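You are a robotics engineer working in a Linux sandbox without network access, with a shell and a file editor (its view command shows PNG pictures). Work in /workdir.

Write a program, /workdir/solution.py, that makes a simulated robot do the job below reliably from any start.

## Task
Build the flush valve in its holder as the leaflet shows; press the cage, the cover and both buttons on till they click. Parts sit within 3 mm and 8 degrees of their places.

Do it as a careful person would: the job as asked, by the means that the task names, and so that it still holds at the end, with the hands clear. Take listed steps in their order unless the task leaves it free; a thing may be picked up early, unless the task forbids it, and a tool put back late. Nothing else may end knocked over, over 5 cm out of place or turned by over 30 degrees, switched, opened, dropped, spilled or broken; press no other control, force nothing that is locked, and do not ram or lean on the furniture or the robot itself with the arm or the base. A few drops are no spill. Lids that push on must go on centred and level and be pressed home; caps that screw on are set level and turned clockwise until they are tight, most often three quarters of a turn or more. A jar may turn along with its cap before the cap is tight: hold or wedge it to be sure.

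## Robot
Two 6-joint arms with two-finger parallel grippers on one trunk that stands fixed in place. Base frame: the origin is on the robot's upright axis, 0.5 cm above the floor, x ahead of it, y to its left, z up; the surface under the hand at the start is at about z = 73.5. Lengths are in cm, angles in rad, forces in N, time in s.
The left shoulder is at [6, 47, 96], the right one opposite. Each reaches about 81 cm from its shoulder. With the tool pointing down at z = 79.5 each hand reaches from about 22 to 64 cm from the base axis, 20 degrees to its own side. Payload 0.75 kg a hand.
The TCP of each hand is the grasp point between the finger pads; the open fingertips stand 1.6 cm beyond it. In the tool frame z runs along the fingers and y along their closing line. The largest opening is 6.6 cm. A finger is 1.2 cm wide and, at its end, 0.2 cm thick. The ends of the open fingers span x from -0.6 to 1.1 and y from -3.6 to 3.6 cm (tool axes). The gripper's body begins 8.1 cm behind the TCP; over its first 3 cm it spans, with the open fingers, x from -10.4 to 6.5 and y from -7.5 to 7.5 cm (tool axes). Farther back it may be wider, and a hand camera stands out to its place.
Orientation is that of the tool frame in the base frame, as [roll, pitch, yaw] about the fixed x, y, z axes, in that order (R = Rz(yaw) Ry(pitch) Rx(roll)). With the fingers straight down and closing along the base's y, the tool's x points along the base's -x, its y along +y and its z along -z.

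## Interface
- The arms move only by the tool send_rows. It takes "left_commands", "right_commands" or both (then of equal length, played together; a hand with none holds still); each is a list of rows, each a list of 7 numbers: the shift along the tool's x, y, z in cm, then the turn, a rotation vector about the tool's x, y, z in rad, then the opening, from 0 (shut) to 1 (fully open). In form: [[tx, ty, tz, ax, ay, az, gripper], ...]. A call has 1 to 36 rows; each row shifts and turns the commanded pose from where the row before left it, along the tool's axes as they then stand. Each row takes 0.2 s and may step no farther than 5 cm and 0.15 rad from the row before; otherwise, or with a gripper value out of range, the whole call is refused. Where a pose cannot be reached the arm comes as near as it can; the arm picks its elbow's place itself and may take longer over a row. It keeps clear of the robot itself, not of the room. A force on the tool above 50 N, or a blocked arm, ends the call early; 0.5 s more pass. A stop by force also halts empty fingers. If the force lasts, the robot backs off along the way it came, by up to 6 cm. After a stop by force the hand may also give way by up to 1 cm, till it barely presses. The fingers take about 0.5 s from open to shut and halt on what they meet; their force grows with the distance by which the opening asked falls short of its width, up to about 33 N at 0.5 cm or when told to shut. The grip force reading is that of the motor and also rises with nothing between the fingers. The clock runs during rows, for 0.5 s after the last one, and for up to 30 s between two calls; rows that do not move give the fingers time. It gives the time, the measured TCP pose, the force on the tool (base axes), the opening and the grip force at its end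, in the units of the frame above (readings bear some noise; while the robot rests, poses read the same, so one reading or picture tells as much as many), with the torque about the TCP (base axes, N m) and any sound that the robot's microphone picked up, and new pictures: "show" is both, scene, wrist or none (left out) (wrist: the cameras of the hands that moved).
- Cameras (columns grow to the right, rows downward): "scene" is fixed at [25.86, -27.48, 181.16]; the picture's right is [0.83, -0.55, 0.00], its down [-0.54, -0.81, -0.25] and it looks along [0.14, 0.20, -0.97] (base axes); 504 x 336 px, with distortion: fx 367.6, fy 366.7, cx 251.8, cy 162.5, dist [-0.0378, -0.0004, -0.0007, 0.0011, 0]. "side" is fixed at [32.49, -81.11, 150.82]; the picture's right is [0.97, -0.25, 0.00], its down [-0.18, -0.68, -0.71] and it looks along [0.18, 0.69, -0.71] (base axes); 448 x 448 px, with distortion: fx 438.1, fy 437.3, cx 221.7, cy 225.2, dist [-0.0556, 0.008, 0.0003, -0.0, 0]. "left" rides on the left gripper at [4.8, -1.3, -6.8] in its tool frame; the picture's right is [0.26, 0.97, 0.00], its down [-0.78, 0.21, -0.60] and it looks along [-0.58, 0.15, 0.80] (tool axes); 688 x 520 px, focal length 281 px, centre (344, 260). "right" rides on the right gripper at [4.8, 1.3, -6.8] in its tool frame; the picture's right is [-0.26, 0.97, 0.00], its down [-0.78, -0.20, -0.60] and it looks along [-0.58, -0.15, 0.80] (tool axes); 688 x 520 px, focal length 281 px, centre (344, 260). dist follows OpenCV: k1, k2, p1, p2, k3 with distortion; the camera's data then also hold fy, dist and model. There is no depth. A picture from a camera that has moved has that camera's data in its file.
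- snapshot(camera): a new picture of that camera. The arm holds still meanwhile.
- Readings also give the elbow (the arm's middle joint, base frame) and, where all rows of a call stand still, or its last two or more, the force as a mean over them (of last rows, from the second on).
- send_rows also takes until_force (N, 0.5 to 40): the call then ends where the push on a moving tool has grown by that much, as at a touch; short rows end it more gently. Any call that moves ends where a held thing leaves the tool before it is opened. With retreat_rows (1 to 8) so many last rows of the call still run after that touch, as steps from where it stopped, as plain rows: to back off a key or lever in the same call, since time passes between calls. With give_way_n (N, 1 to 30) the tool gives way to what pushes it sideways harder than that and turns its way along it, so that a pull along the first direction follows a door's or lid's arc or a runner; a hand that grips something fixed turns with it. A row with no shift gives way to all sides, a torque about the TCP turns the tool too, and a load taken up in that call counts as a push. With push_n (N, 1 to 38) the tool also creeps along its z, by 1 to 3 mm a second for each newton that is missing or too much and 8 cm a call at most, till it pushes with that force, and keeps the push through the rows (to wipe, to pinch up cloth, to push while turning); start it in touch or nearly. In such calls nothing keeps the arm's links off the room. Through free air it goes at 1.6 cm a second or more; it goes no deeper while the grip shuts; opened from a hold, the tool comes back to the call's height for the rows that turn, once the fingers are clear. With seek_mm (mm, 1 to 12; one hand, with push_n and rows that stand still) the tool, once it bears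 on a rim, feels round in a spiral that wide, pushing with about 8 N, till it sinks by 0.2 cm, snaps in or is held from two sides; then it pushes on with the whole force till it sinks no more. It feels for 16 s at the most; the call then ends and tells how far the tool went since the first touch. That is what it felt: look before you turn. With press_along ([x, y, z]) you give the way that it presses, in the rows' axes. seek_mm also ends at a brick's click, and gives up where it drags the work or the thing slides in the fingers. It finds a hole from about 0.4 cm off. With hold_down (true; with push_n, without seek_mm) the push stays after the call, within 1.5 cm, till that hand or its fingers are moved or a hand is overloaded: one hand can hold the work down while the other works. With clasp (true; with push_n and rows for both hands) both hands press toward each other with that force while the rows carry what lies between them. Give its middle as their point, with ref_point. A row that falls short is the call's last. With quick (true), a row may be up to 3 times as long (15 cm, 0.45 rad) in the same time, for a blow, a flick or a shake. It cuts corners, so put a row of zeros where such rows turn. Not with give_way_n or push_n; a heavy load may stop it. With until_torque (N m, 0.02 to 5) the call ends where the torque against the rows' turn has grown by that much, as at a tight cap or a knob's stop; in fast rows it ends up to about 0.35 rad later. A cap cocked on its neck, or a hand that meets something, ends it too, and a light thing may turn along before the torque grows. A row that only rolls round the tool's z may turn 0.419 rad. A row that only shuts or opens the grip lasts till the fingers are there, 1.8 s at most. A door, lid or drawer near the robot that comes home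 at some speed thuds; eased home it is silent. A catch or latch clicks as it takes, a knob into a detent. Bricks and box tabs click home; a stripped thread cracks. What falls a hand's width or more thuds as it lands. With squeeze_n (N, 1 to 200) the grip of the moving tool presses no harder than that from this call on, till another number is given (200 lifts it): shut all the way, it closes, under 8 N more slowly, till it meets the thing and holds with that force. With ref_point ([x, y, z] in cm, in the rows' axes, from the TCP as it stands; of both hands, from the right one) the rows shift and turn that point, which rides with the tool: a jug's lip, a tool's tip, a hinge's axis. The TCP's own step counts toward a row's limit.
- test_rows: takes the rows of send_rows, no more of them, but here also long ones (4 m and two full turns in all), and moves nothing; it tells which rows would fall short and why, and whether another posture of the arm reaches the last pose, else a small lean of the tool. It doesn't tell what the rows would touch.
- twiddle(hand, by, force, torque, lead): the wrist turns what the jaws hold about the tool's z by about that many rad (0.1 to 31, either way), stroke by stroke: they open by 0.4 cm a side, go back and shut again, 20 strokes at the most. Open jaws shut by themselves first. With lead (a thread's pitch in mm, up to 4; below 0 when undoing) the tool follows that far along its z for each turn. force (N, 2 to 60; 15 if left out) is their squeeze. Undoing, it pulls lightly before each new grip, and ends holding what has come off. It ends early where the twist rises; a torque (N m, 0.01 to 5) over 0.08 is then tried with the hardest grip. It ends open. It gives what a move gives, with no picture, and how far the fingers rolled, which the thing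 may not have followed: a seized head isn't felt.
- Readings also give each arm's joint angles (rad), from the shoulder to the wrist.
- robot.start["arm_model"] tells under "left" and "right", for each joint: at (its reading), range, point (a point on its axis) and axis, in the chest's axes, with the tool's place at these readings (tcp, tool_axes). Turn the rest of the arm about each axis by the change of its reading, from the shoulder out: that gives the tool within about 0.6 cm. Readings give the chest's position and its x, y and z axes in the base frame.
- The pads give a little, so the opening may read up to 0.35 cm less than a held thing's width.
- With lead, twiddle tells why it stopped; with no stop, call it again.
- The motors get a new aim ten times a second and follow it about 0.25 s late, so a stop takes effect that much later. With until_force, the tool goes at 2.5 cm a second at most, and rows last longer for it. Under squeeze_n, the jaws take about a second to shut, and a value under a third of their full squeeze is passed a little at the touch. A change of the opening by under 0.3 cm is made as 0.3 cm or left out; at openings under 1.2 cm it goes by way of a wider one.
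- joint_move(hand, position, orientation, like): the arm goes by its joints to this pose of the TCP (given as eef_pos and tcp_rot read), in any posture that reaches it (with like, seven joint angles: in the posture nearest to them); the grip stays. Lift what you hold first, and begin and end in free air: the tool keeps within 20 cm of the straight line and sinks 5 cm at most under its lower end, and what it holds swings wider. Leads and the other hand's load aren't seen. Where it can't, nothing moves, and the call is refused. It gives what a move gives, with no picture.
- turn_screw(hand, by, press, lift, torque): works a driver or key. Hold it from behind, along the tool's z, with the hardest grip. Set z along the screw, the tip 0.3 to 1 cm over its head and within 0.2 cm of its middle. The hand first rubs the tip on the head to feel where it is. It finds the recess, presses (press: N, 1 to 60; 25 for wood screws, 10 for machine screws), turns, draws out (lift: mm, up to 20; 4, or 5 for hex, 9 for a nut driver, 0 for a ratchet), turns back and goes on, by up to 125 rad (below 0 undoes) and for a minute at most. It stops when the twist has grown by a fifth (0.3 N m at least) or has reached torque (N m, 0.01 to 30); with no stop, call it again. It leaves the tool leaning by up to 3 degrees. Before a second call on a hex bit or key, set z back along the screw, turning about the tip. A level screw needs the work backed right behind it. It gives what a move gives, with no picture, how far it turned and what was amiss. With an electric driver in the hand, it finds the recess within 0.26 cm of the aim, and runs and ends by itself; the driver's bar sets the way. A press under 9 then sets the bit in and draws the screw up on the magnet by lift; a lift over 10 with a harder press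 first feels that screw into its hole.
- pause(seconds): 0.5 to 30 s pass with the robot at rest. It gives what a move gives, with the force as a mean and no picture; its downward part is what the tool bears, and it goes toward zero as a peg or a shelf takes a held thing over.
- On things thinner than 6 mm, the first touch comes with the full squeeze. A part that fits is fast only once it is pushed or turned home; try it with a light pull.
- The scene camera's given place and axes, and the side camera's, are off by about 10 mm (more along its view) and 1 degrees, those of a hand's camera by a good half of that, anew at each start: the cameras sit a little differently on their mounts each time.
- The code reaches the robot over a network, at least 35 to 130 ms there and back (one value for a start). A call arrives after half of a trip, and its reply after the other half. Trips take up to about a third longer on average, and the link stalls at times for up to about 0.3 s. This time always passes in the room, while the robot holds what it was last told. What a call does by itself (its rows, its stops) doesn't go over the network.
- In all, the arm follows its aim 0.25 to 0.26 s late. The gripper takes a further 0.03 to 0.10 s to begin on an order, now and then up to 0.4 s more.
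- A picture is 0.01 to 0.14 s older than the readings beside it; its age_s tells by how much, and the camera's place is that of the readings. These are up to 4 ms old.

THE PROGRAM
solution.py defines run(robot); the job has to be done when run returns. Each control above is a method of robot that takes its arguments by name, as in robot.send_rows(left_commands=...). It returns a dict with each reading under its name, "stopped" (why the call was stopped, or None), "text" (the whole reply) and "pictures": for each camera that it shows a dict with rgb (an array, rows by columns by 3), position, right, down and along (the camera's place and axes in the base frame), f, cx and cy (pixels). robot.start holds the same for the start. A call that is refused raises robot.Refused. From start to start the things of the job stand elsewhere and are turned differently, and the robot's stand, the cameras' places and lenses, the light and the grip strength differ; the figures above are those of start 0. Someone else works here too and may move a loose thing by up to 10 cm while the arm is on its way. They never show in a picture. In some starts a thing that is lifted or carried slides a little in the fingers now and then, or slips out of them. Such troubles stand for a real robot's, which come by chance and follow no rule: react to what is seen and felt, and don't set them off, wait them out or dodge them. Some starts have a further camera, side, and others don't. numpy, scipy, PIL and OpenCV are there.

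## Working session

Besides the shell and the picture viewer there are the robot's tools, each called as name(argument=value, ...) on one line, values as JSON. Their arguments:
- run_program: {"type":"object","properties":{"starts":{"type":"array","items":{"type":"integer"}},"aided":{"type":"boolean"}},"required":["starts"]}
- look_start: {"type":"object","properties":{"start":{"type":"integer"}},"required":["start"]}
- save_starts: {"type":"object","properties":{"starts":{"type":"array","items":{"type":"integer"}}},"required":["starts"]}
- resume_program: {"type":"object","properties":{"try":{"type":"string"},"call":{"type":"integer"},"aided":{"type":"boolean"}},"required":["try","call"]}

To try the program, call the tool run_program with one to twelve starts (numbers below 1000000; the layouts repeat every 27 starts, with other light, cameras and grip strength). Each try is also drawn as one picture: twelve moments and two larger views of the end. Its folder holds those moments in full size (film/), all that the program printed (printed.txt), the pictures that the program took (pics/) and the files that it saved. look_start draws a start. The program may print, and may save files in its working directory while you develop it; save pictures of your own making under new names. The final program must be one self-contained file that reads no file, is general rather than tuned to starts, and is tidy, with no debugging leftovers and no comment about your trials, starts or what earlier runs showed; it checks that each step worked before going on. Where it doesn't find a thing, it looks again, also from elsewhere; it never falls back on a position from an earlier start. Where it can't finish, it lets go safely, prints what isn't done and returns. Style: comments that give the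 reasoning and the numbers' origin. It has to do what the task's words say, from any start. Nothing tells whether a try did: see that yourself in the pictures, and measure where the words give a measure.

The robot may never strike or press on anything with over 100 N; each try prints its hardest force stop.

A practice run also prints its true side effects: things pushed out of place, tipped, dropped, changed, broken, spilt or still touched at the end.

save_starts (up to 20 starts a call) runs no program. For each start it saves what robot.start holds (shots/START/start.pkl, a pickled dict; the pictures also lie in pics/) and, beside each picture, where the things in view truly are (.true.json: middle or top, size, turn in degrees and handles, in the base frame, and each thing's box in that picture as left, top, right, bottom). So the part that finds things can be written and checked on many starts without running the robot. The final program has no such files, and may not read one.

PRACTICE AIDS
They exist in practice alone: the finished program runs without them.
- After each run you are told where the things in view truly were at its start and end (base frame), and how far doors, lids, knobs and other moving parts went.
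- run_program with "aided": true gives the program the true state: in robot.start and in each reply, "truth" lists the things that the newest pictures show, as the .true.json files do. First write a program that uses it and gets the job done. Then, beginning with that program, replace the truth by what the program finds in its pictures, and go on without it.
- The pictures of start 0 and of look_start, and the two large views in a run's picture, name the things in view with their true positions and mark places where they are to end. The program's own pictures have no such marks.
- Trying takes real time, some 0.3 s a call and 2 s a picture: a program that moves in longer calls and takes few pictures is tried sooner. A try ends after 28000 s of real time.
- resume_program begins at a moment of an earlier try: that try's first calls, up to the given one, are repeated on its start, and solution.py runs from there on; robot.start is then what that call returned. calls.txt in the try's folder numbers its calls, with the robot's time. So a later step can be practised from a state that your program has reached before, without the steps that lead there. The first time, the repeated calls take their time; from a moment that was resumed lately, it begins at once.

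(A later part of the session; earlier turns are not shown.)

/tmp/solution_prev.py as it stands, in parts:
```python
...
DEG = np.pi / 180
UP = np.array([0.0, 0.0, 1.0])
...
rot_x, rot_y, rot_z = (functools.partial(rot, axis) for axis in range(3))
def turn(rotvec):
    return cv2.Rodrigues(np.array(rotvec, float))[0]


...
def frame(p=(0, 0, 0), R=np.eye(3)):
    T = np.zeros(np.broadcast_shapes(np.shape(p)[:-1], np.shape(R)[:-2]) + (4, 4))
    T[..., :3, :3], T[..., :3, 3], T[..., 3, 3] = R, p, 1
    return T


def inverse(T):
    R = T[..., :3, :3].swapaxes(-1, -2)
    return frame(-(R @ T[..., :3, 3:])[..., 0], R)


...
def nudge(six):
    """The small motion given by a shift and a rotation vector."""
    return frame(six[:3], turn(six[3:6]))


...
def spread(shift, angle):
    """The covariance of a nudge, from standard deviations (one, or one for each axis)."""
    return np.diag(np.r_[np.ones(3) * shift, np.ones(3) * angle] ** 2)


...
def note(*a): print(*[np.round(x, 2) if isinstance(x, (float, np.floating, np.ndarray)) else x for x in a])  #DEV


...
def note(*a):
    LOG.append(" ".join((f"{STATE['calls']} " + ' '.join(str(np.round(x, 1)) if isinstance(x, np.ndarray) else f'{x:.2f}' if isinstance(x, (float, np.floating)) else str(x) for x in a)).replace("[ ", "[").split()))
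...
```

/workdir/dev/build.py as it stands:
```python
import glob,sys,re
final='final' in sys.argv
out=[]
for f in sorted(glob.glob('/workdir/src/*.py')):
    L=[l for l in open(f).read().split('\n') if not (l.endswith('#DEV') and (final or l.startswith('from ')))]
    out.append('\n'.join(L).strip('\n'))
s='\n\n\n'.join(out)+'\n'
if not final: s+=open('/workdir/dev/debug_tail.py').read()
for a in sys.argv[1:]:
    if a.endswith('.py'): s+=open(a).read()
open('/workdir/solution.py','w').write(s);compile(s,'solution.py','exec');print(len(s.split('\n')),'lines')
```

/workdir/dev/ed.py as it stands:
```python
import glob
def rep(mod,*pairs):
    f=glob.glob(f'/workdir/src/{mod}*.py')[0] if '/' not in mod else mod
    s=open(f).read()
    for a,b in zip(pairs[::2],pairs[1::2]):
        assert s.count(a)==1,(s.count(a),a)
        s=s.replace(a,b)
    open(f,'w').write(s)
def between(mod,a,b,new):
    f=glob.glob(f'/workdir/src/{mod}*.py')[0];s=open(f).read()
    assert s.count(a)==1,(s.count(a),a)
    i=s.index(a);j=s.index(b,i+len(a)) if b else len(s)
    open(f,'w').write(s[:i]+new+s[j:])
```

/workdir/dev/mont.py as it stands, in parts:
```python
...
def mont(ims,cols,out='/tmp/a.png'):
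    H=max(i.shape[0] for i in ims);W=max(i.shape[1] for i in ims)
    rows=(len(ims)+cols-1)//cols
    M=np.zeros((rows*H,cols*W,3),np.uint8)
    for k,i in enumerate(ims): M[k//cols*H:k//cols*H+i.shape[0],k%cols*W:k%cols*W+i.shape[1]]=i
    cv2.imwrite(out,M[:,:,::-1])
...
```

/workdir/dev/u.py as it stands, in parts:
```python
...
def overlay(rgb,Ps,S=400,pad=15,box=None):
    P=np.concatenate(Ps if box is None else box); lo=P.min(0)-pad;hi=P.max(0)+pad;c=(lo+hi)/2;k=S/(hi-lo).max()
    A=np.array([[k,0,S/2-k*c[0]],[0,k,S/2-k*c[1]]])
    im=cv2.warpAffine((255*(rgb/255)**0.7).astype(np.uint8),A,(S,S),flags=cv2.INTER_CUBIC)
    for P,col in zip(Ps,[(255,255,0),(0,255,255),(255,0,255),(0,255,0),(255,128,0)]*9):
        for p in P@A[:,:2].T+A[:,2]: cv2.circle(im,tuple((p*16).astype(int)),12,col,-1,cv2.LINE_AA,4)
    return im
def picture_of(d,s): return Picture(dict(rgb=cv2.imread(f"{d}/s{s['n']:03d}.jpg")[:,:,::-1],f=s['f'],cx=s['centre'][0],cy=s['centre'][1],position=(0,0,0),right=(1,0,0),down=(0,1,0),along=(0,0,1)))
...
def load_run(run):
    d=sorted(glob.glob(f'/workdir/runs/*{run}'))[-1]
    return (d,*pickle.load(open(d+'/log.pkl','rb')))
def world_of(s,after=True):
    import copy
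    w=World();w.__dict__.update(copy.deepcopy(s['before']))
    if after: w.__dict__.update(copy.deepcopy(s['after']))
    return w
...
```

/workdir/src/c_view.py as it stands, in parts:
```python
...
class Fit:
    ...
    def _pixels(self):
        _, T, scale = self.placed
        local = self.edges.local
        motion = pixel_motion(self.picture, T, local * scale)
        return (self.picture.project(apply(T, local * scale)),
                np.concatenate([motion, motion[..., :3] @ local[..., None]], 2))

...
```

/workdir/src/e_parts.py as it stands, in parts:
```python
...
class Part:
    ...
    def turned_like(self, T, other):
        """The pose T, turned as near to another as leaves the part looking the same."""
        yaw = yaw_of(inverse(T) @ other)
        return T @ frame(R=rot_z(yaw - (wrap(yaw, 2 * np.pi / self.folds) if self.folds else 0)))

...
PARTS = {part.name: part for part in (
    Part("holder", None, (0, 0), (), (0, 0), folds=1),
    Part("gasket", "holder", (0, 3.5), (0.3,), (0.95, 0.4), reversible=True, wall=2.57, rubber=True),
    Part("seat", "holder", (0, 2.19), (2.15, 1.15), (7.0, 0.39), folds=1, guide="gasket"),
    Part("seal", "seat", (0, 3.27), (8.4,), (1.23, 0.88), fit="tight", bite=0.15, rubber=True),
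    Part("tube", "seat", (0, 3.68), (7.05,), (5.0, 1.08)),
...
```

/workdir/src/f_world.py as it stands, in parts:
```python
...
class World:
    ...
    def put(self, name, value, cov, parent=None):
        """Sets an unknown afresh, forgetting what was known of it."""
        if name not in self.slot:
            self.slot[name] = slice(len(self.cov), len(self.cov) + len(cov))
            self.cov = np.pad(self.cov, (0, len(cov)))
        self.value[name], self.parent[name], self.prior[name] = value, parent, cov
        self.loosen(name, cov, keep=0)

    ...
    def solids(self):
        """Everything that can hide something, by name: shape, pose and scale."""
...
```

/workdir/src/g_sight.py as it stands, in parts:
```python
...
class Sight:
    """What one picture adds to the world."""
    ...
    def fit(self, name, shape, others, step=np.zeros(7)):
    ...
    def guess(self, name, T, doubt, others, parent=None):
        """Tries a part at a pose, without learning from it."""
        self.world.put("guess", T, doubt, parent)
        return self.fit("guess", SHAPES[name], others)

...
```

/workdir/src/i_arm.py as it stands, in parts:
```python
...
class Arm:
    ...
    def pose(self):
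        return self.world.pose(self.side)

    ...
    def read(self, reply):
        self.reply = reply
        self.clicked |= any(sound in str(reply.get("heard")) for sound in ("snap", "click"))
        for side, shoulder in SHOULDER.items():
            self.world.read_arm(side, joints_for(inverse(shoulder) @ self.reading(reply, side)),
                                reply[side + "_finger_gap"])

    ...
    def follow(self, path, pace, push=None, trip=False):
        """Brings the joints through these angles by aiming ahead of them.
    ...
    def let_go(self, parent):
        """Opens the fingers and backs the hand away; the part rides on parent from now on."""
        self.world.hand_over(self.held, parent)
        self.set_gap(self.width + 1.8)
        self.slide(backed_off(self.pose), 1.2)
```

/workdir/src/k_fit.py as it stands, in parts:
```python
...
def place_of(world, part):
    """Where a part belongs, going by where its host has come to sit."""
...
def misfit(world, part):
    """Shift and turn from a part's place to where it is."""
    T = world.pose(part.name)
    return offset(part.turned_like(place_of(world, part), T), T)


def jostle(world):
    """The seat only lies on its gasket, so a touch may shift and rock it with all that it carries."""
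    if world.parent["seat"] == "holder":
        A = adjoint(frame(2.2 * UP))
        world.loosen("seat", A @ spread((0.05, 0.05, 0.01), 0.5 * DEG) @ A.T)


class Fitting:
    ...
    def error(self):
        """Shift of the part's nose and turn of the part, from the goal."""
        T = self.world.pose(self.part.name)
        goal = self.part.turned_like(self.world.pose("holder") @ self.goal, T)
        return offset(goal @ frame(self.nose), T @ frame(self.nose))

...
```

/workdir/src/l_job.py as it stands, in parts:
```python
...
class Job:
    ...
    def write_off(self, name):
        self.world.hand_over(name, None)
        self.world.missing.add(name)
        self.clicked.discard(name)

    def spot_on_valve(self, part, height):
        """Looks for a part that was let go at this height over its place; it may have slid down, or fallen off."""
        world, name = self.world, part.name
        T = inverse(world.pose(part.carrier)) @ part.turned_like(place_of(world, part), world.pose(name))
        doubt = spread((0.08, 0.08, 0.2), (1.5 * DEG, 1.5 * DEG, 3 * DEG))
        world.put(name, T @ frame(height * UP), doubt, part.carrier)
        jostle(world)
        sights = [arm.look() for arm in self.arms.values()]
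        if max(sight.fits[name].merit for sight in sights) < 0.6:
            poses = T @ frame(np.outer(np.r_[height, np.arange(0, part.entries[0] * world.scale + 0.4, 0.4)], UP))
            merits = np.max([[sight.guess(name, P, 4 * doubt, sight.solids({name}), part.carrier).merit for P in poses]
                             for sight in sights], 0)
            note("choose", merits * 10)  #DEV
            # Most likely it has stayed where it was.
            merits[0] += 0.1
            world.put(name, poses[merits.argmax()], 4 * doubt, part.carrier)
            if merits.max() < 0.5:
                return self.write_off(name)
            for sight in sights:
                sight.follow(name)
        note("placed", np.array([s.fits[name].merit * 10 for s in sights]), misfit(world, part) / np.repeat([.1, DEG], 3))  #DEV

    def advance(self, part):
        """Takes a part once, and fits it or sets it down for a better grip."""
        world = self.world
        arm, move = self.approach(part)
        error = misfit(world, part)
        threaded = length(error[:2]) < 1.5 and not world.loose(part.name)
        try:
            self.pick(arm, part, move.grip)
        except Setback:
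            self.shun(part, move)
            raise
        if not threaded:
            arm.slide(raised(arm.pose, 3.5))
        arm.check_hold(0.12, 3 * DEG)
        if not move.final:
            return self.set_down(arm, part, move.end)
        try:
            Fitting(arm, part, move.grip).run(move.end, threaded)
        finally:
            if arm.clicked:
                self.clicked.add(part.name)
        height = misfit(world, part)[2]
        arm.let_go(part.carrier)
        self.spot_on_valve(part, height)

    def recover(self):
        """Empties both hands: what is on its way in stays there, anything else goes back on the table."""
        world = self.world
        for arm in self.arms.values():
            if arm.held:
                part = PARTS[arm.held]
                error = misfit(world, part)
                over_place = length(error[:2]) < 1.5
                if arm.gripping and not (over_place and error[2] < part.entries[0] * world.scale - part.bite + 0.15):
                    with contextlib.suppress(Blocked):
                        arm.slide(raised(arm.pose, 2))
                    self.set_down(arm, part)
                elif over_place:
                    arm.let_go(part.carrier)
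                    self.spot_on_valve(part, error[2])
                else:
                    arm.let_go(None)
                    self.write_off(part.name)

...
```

run_program(starts=[31,63,35,54,58], aided=true)

```text
start 31: the program ran to its end; ended at 264 s after 184 calls; force stops 0; side effects: none; picture: runs/019_start31/film.png
truly, at the start (base frame, cm): tank gasket middle [27.1, 19.8, 75.4], turned -39.0 degrees; valve seat middle [39.3, 16.4, 80.8], turned 123.0 degrees; valve seal middle [51.6, 43.1, 75.5], turned -26.0 degrees; lift tube middle [63.7, 21.6, 78.6], turned 36.0 degrees; green float middle [56.5, 22.4, 75.9], turned 2.0 degrees; blue float middle [33.6, 1.1, 76.3], turned 25.0 degrees; overflow pipe middle [47.9, -25.2, 81.0], turned -63.0 degrees; overflow funnel middle [54.0, -49.7, 76.3], turned 11.0 degrees; valve cage middle [55.6, -18.0, 77.5], turned -80.0 degrees; top cover middle [35.2, -9.2, 76.1], turned 25.0 degrees; big button middle [45.7, -13.3, 75.6], turned -136.0 degrees; small button middle [35.8, -19.5, 75.6], turned 151.0 degrees
truly, at the end (base frame, cm): tank gasket middle [47.4, -0.9, 78.8], turned 21.0 degrees; valve seat middle [47.3, -2.9, 82.9], turned -89.0 degrees; valve seal middle [47.3, -0.9, 81.0], turned -44.0 degrees; lift tube middle [63.7, 21.6, 78.6], turned 36.0 degrees; green float middle [56.5, 22.4, 75.9], turned 2.0 degrees; blue float middle [33.6, 1.1, 76.3], turned 25.0 degrees; overflow pipe middle [47.9, -25.2, 81.0], turned -63.0 degrees; overflow funnel middle [54.0, -49.7, 76.3], turned 11.0 degrees; valve cage middle [55.6, -18.0, 77.5], turned -80.0 degrees; top cover middle [35.2, -9.2, 76.1], turned 25.0 degrees; big button middle [45.7, -13.3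, 75.6], turned -136.0 degrees; small button middle [35.8, -19.5, 75.6], turned 151.0 degrees
The valve is built.
184 sim 264.10 real 455.94 pictures 88

start 63: the program ran to its end; ended at 247 s after 173 calls; force stops 0; side effects: none; picture: runs/019_start63/film.png
truly, at the start (base frame, cm): tank gasket middle [33.7, 2.5, 73.5], turned -141.0 degrees; valve seat middle [39.9, 18.3, 78.7], turned 88.0 degrees; valve seal middle [61.4, 11.0, 73.6], turned -33.0 degrees; lift tube middle [54.1, 32.5, 76.6], turned -2.0 degrees; green float middle [64.7, 41.3, 74.0], turned -57.0 degrees; blue float middle [63.2, 25.0, 74.4], turned 10.0 degrees; overflow pipe middle [51.6, -22.9, 78.9], turned -92.0 degrees; overflow funnel middle [27.2, -12.1, 74.4], turned 110.0 degrees; valve cage middle [53.0, -14.3, 75.5], turned 35.0 degrees; top cover middle [45.0, -14.3, 74.1], turned -83.0 degrees; big button middle [43.6, 7.6, 73.7], turned -15.0 degrees; small button middle [62.5, -11.2, 73.7], turned -115.0 degrees
truly, at the end (base frame, cm): tank gasket middle [52.9, 3.5, 76.8], turned 149.0 degrees; valve seat middle [52.8, 1.5, 80.9], turned -89.0 degrees; valve seal middle [52.8, 3.5, 78.9], turned -64.0 degrees; lift tube middle [54.1, 32.5, 76.6], turned -2.0 degrees; green float middle [64.7, 41.3, 74.0], turned -57.0 degrees; blue float middle [63.2, 25.0, 74.4], turned 10.0 degrees; overflow pipe middle [51.6, -22.9, 78.9], turned -92.0 degrees; overflow funnel middle [27.2, -12.1, 74.4], turned 110.0 degrees; valve cage middle [53.0, -14.3, 75.5], turned 35.0 degrees; top cover middle [45.0, -14.3, 74.1], turned -83.0 degrees; big button middle [43.6, 7.6, 73.7], turned -15.0 degrees; small button middle [62.5, -11.2, 73.7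], turned -115.0 degrees
The valve is built.
173 sim 246.60 real 372.97 pictures 86

start 35: the program ran to its end; ended at 231 s after 158 calls; force stops 0; side effects: none; picture: runs/019_start35/film.png
truly, at the start (base frame, cm): tank gasket middle [30.6, -2.2, 75.1], turned 46.0 degrees; valve seat middle [42.3, 3.5, 80.2], turned -93.0 degrees; valve seal middle [43.5, 29.1, 75.2], turned 126.0 degrees; lift tube middle [50.1, 26.2, 78.1], turned 167.0 degrees; green float middle [56.9, 20.2, 75.6], turned 12.0 degrees; blue float middle [70.4, 34.0, 76.0], turned 29.0 degrees; overflow pipe middle [46.6, -27.9, 80.4], turned -117.0 degrees; overflow funnel middle [63.8, -5.2, 76.0], turned 139.0 degrees; valve cage middle [58.2, -16.0, 77.1], turned 125.0 degrees; top cover middle [63.5, -38.7, 75.7], turned -73.0 degrees; big button middle [43.4, -15.0, 75.3], turned 46.0 degrees; small button middle [39.2, -8.0, 75.3], turned -40.0 degrees
truly, at the end (base frame, cm): tank gasket middle [49.8, 1.4, 78.3], turned -28.0 degrees; valve seat middle [50.0, -0.4, 82.2], turned -86.0 degrees; valve seal middle [49.8, 1.4, 80.5], turned 119.0 degrees; lift tube middle [50.1, 26.2, 78.1], turned 167.0 degrees; green float middle [56.9, 20.2, 75.6], turned 12.0 degrees; blue float middle [70.4, 34.0, 76.0], turned 29.0 degrees; overflow pipe middle [46.6, -27.9, 80.4], turned -117.0 degrees; overflow funnel middle [63.8, -5.2, 76.0], turned 139.0 degrees; valve cage middle [58.2, -16.0, 77.1], turned 125.0 degrees; top cover middle [63.5, -38.7, 75.7], turned -73.0 degrees; big button middle [43.4, -15.0, 75.3], turned 46.0 degrees; small button middle [39.2, -8.0, 75.3], turned -40.0 degrees
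The valve is built.
158 sim 231.20 real 359.55 pictures 73

start 54: the program ran to its end; ended at 221 s after 151 calls; force stops 0; side effects: none; picture: runs/019_start54/film.png
truly, at the start (base frame, cm): tank gasket middle [37.9, 27.3, 74.0], turned -77.0 degrees; valve seat middle [33.5, -11.0, 79.5], turned -29.0 degrees; valve seal middle [21.2, 15.6, 74.1], turned -152.0 degrees; lift tube middle [48.9, 18.6, 77.3], turned -138.0 degrees; green float middle [43.7, 4.5, 74.5], turned -172.0 degrees; blue float middle [61.9, 26.2, 74.9], turned -7.0 degrees; overflow pipe middle [66.4, -23.4, 79.7], turned -99.0 degrees; overflow funnel middle [39.3, -47.0, 74.9], turned 74.0 degrees; valve cage middle [49.4, -49.3, 76.1], turned -70.0 degrees; top cover middle [45.5, -27.5, 74.7], turned -150.0 degrees; big button middle [46.3, -39.5, 74.2], turned -172.0 degrees; small button middle [40.7, -20.0, 74.2], turned 1.0 degrees
truly, at the end (base frame, cm): tank gasket middle [49.3, -7.6, 77.5], turned -11.0 degrees; valve seat middle [49.5, -9.6, 81.7], turned -86.0 degrees; valve seal middle [49.4, -7.6, 79.9], turned -34.0 degrees; lift tube middle [48.9, 18.6, 77.3], turned -138.0 degrees; green float middle [43.7, 4.5, 74.5], turned -172.0 degrees; blue float middle [61.9, 26.2, 74.9], turned -7.0 degrees; overflow pipe middle [66.4, -23.4, 79.7], turned -99.0 degrees; overflow funnel middle [39.3, -47.0, 74.9], turned 74.0 degrees; valve cage middle [49.4, -49.3, 76.1], turned -70.0 degrees; top cover middle [45.5, -27.5, 74.7], turned -150.0 degrees; big button middle [46.3, -39.5, 74.2], turned -172.0 degrees; small button middle [40.7, -20.0, 74.2], turned 1.0 degrees
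seal: the right arm fell short (stopped in row 7 (left hand): the held thing left the tool; the commanded pose is now the measured one)
The valve is built.
151 sim 221.10 real 310.60 pictures 77

start 58: the program ran to its end; ended at 246 s after 170 calls; force stops 0; side effects: none; picture: runs/019_start58/film.png
truly, at the start (base frame, cm): tank gasket middle [27.1, 19.8, 75.4], turned -39.0 degrees; valve seat middle [39.3, 16.4, 80.8], turned 123.0 degrees; valve seal middle [51.6, 43.1, 75.5], turned -26.0 degrees; lift tube middle [63.7, 21.6, 78.6], turned 36.0 degrees; green float middle [56.5, 22.4, 75.9], turned 2.0 degrees; blue float middle [33.6, 1.1, 76.3], turned 25.0 degrees; overflow pipe middle [47.9, -25.2, 81.0], turned -63.0 degrees; overflow funnel middle [54.0, -49.7, 76.3], turned 11.0 degrees; valve cage middle [55.6, -18.0, 77.5], turned -80.0 degrees; top cover middle [35.2, -9.2, 76.1], turned 25.0 degrees; big button middle [45.7, -13.3, 75.6], turned -136.0 degrees; small button middle [35.8, -19.5, 75.6], turned 151.0 degrees
truly, at the end (base frame, cm): tank gasket middle [47.4, -0.9, 78.8], turned 5.0 degrees; valve seat middle [47.4, -2.9, 82.9], turned -90.0 degrees; valve seal middle [47.4, -0.9, 81.1], turned -37.0 degrees; lift tube middle [63.7, 21.6, 78.6], turned 36.0 degrees; green float middle [56.5, 22.4, 75.9], turned 2.0 degrees; blue float middle [33.6, 1.1, 76.3], turned 25.0 degrees; overflow pipe middle [47.9, -25.2, 81.0], turned -63.0 degrees; overflow funnel middle [54.0, -49.7, 76.3], turned 11.0 degrees; valve cage middle [55.6, -18.0, 77.5], turned -80.0 degrees; top cover middle [35.2, -9.2, 76.1], turned 25.0 degrees; big button middle [45.7, -13.3, 75.6], turned -136.0 degrees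; small button middle [35.8, -19.5, 75.6], turned 151.0 degrees
The valve is built.
170 sim 246.00 real 393.23 pictures 82
```

```bash
cd /workdir && dev/tr '019_*' seal; W=130 dev/lg 019_start54 95 135 | grep -B12 -A6 '!!' | head -40
```

```text
start31 @103 plan:left 45 s0 1.73 4.69 L(1.3,-1.9,117;1°) 107 100 93 L(0.3,0.6,93;0°) 82 81 80p4 80p4 127:refit in hand 0.67 0.52 L(0.2,0.4,80;5°) 80~2 79p7 78p13 76p18 L(0.5,0.,76;6°) 139:placed 8.2 8.2 0.3 0.4 75.8 6.1 0.9 -0. plan:left 80 s0 1.59 2.75 L(0.3,0.5,76;8°) 75 73p7 73p12 70p19 68p20 L(-0.5,-0.1,70;2°) 70 70p7 70p14 64p21 63p22 56p28 51p28 43p28 36p28 27p28 20p27 13p28 5p28 0p27 L(-0.9,0.2,0;1°) 182:placed 6.9 8.9 -0.4 0.3 0.6 0.2 -0.6 0.
start35 @98 plan:left 45 s0 1.88 4.70 L(1.6,1.7,108;0°) 100 90 90 83p4~2 L(-2.1,0.7,83;1°) 77 76 75p4 75p4 L(0.2,-0.6,75;0°) 75~2 73p7 71p13 67p18 63p18 58p18 55p18 50p18 47p18 40p18 35p18 31p18 25p18 20p18 14p18 10p18 5p18 1p18 1p18 L(0.5,-1.1,2;1°) 156:placed 7.8 8. -0.1 -0.2 1.8 0.4 -0.3 0.
start54 @88 plan:left 45 s0 2.00 4.77 99:!! {'stopped': 'stopped in row 7 (left hand): the held thing 99:SETBACK seal the right arm fell short (stopped in row 7 (lef plan:left 45 s0 2.07 4.76 L(-1.9,1.6,120;1°) 113 105 97 92 L(1.4,0.4,93;0°) 84 83 80p4 L(-0.7,-0.3,80;0°) 80~2 73p7 72p8~2 52p14~3 45p6 40p6 31p8 22p7 15p6 7p7 0p6 L(-1.1,0.,2;1°) 149:placed 8.1 7.4 -0.2 -0.3 2.3 0.7 0.9 -0.
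start58 @94 plan:left 45 s0 1.73 4.70 L(0.6,-1.7,115;1°) 109 101 94 89 L(-1.1,0.5,88;0°) 82 80 80p3 80p4 L(0.2,-0.6,80;1°) 79~3 77p6~2 76p12~2 75p18~2 130:refit in hand 0.62 1.40 L(0.3,0.2,77;15°) 135:choose 4.4 5.1 5. 3.6 2.6 2. 2.2 3.1 3.2 3.5 3.5 3.5 3.3 3.2 135:placed 3.8 4.4 -0.1 0.2 75.9 5.6 -0. 0. plan:left 80 s0 1.53 2.80 144:refit in hand 0.43 1.64 146:refit in hand 0.42 0.24 L(1.6,-0.,77;15°) 77 73p7 67p9 63p10 55p12 48p12 40p12 32p12 24p12 18p11 10p12 2p12 -0p11 163:refit in hand 0.50 1.20 L(0.3,1.2,2;8°) 168:placed 7.4 7.7 0.1 0.3 1.9 0.8 -0.7 0.
start63 @104 plan:left 45 s0 1.76 4.73 L(1.6,2.4,106;1°) 91 L(-1.9,-0.3,91;1°) 79 79 79p4 L(1.7,-0.8,79;2°) 80~3 75p7 74p9~3 74p16~2 74p18 134:refit in hand 0.65 1.74 L(-0.6,0.4,76;15°) 139:choose 5.1 4.9 5. 4. 2.3 2.4 2.4 2.9 3. 3. 3.2 3.1 2.7 2.7 2 139:placed 3.4 5.1 0.3 0.2 76.1 11.3 2.6 -0.3 plan:left 80 s0 1.59 3.03 L(-0.2,0.7,76;18°) 75 74p7 63p13 57p11 47p12 43p10 36p12 30p12 20p13 12p12 5p11 1p12 L(-1.4,-0.6,0;1°) 171:placed 7.2 9. -0.3 -0.1 0.3 -0.4 -0.4 -0.
95 settle 1 [-0.1 0.3 0.7] [-0.1 0.1 -0.2] drift [0.1 -0.5 -0.1 0.2 0. -0.4]
96 gap 1.73 expected 1.80 9.00
98 #62 l 1 seal:0.64/0.9
98 in hand change [-0.8 -0.3 -0. -0.5 1.9 0. ] 1.71
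99 !! {'stopped': 'stopped in row 7 (left hand): the held thing left the tool; the commanded pose is now the measured one', 'stopp
99 SETBACK seal the right arm fell short (stopped in row 7 (left hand): the held thing left the tool; the commanded pose is now th
103 #63 l 6 seal:0.19/1.3
103 found [('seal', 1.17)] missing set() 0.25
103 plan seal left tilt 45 stops 0 costs 2.07 4.76
105 #64 l 1
107 settle 1 [-0.5 0.7 0. ] [-0.1 -0.1 -0. ] drift [0.2 -1. -0. -0.1 0.4 -0.5]
```

```bash
cd /workdir && for f in runs/01[5-9]_*/log.txt; do awk -v f=$(basename $(dirname $f)) '$2=="=="{p=$3} $2=="moved"{print f, p, $0} /between the fingers|missed it/&&$2=="SETBACK"{print f,$0}' $f; done | cut -c1-110; W=150 dev/lg 019_start54 88 100 | head -20
```

```text
015_start0 23 SETBACK gasket it isn't between the fingers
015_start0 big 541 moved False [-1.2 -0.4 1.2 0. 1.6 -0. ]
015_start0 big 543 moved False [1.2 0.3 1.1 -0. -1.6 0. ]
015_start2 370 SETBACK cover it isn't between the fingers
016_start3 328 SETBACK seal the fingers missed it
016_start31 cage 355 moved True [0. 0. 0. 0. 0. 0.]
016_start31 367 SETBACK cage it isn't between the fingers
016_start31 379 SETBACK cage it isn't between the fingers
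016_start34 seal 140 moved True [0. 0. -0. -0. -0. 0.]
016_start39 small 540 moved False [-0.8 -0.1 0.7 0. 1.6 -0. ]
016_start40 63 SETBACK gasket it isn't between the fingers
016_start40 small 649 moved False [-0.6 -0. 0.7 -0. 1.6 0. ]
017_start3 small 518 moved True [0. 0. -0. -0. 0. 0.]
017_start3 small 540 moved True [0. 0. 0. 0. -0. 0.]
017_start34 395 SETBACK cover it isn't between the fingers
017_start59 224 SETBACK blue float it isn't between the fingers
018_start56 25 SETBACK gasket it isn't between the fingers
88 #59 r 6 gasket:0.35/3.0
88 placed [8.2 7.3] [-1. 0.3 0.5 -0.2 -0.4 0.4]
88 == seal
88 plan seal left tilt 45 stops 0 costs 2.00 4.77
90 #60 l 1
92 settle 1 [-0.2 -0.7 -0.7] [0.3 0.1 0.1] drift [0.1 -0.3 -0.3 0.4 0.2 -0.5]
94 #61 l 1
95 settle 1 [-0.1 0.3 0.7] [-0.1 0.1 -0.2] drift [0.1 -0.5 -0.1 0.2 0. -0.4]
96 gap 1.73 expected 1.80 9.00
98 #62 l 1 seal:0.64/0.9
98 in hand change [-0.8 -0.3 -0. -0.5 1.9 0. ] 1.71
99 !! {'stopped': 'stopped in row 7 (left hand): the held thing left the tool; the commanded pose is now the measured one', 'stopped in row 7 (left ha
99 SETBACK seal the right arm fell short (stopped in row 7 (left hand): the held thing left the tool; the commanded pose is now the measured one)
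```

```bash
cd /workdir && cat > /tmp/e.py <<'E'
from ed import *
between('l_job','    def spot_on_valve(self, part, height):','    def advance(','''    def spot_on_valve(self, part):
        """Looks for a part that was let go over its place; it may have slid down, tipped or fallen off."""
        world, name = self.world, part.name
        last, entry = world.value[name], part.entries[0] * world.scale
        T = inverse(world.pose(part.carrier)) @ part.turned_like(place_of(world, part), world.pose(name))
        doubt = spread((0.08, 0.08, 0.2), (2 * DEG, 2 * DEG, 3 * DEG))
        world.put(name, last, doubt, part.carrier)
        jostle(world)
        sights = [arm.look() for arm in self.arms.values()]
        slid = [last, *(T @ frame(np.outer(np.arange(0, entry + 0.4, 0.4), UP)))]
        tipped = [T @ frame(entry * UP, turn(rot_z(azimuth * DEG)[0] * tilt * DEG))
                  for tilt in (12, 24, 36) for azimuth in range(0, 360, 30)]
        merit = max(sight.fits[name].merit for sight in sights)
        for poses, doubt in ((slid, 4 * doubt), (tipped, spread(0.5, 7 * DEG))):
            if merit < 0.6:
                fits = [[sight.guess(name, P, doubt, sight.solids({name}), part.carrier) for sight in sights] for P in poses]
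                merits = np.array([[fit.merit for fit in pair] for pair in fits])
                note("choose", merits.max(1) * 10)  #DEV
                # Most likely it has stayed where it was.
                merits[0] += 0.1 * (poses is slid)
                k, best = np.unravel_index(merits.argmax(), merits.shape)
                if merits[k, best] > merit:
                    merit = merits[k, best]
                    world.put(name, poses[k] @ nudge(fits[k][best].step), doubt, part.carrier)
                    for sight in (sights[best], sights[1 - best]):
                        sight.follow(name)
        note("placed", np.array([s.fits[name].merit * 10 for s in sights]), misfit(world, part) / np.repeat([.1, DEG], 3))  #DEV
        if merit < 0.5:
            self.write_off(name)

''')
rep('l_job','''        height = misfit(world, part)[2]
        arm.let_go(part.carrier)
        self.spot_on_valve(part, height)''','''        arm.let_go(part.carrier)
        self.spot_on_valve(part)''','self.spot_on_valve(part, error[2])','self.spot_on_valve(part)')
E
dev/py /tmp/e.py; cat > dev/tspot.py <<'E'
# tspot.py RUN part n : replays spot_on_valve on sights n, n+1
from u import *
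import l_job
from l_job import *
d,S,C=load_run(sys.argv[1]);name=sys.argv[2];n=int(sys.argv[3])
w=world_of(S[n],False);w.value[name]=inverse(world_of(S[n-1]).pose(PARTS[name].carrier))@world_of(S[n-1]).pose(name)
class A:
    def __init__(s,k): s.k=k
    def look(s):
        g=Sight(w,picture_of(d,S[s.k]),S[s.k]['camera'].split()[0]);g.read();G.append(g);return g
G=[];j=Job.__new__(Job);j.world=w;j.arms={0:A(n),1:A(n+1)};j.clicked=set()
t=time.time();j.spot_on_valve(PARTS[name]);print(time.time()-t,w.missing)
mont([overlay(g.picture.rgb,[g.fits[name]._pixels()[0]],300) for g in G],2)
E
dev/py dev/tspot.py 019_start58 seal $(grep -B4 '135 placed' runs/019_start58/log.txt | grep -o '#[0-9]*' | tail -2 | head -1 | tr -d '#');  dev/py dev/tspot.py 018_start54 seat 58
```

```text
placed [8.5  8.15] [ 0.19  0.58 76.71 14.34  4.6  -0.58]
0.285825252532959 set()
choose [3.97 3.59 3.26 3.26 3.66 3.59 3.51 3.38]
choose [4.67 4.46 3.87 3.62 3.54 3.25 3.5  4.2  4.07 4.24 4.24 4.22 7.35 4.48 3.23 3.12 2.74 3.32 3.68 3.46 3.91 3.17 4.97 4.53 5.94 3.67 3.47 2.69 2.61 2.77 3.7  3.63 3.38
 4.74 4.76 4.68]
placed [7.9  6.98] [-0.51  3.31 15.81 24.72  3.09  7.97]
5.099623203277588 set()
```

View /tmp/a.png

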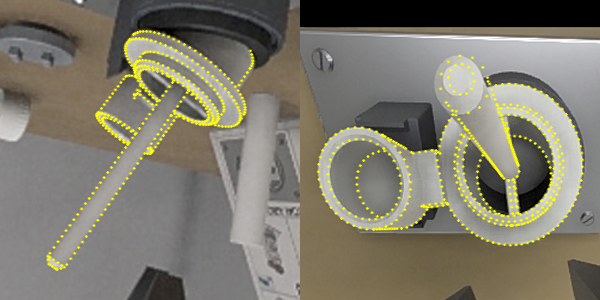

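```bash
cd /workdir && python3 dev/build.py
```

```text
2169 lines
```

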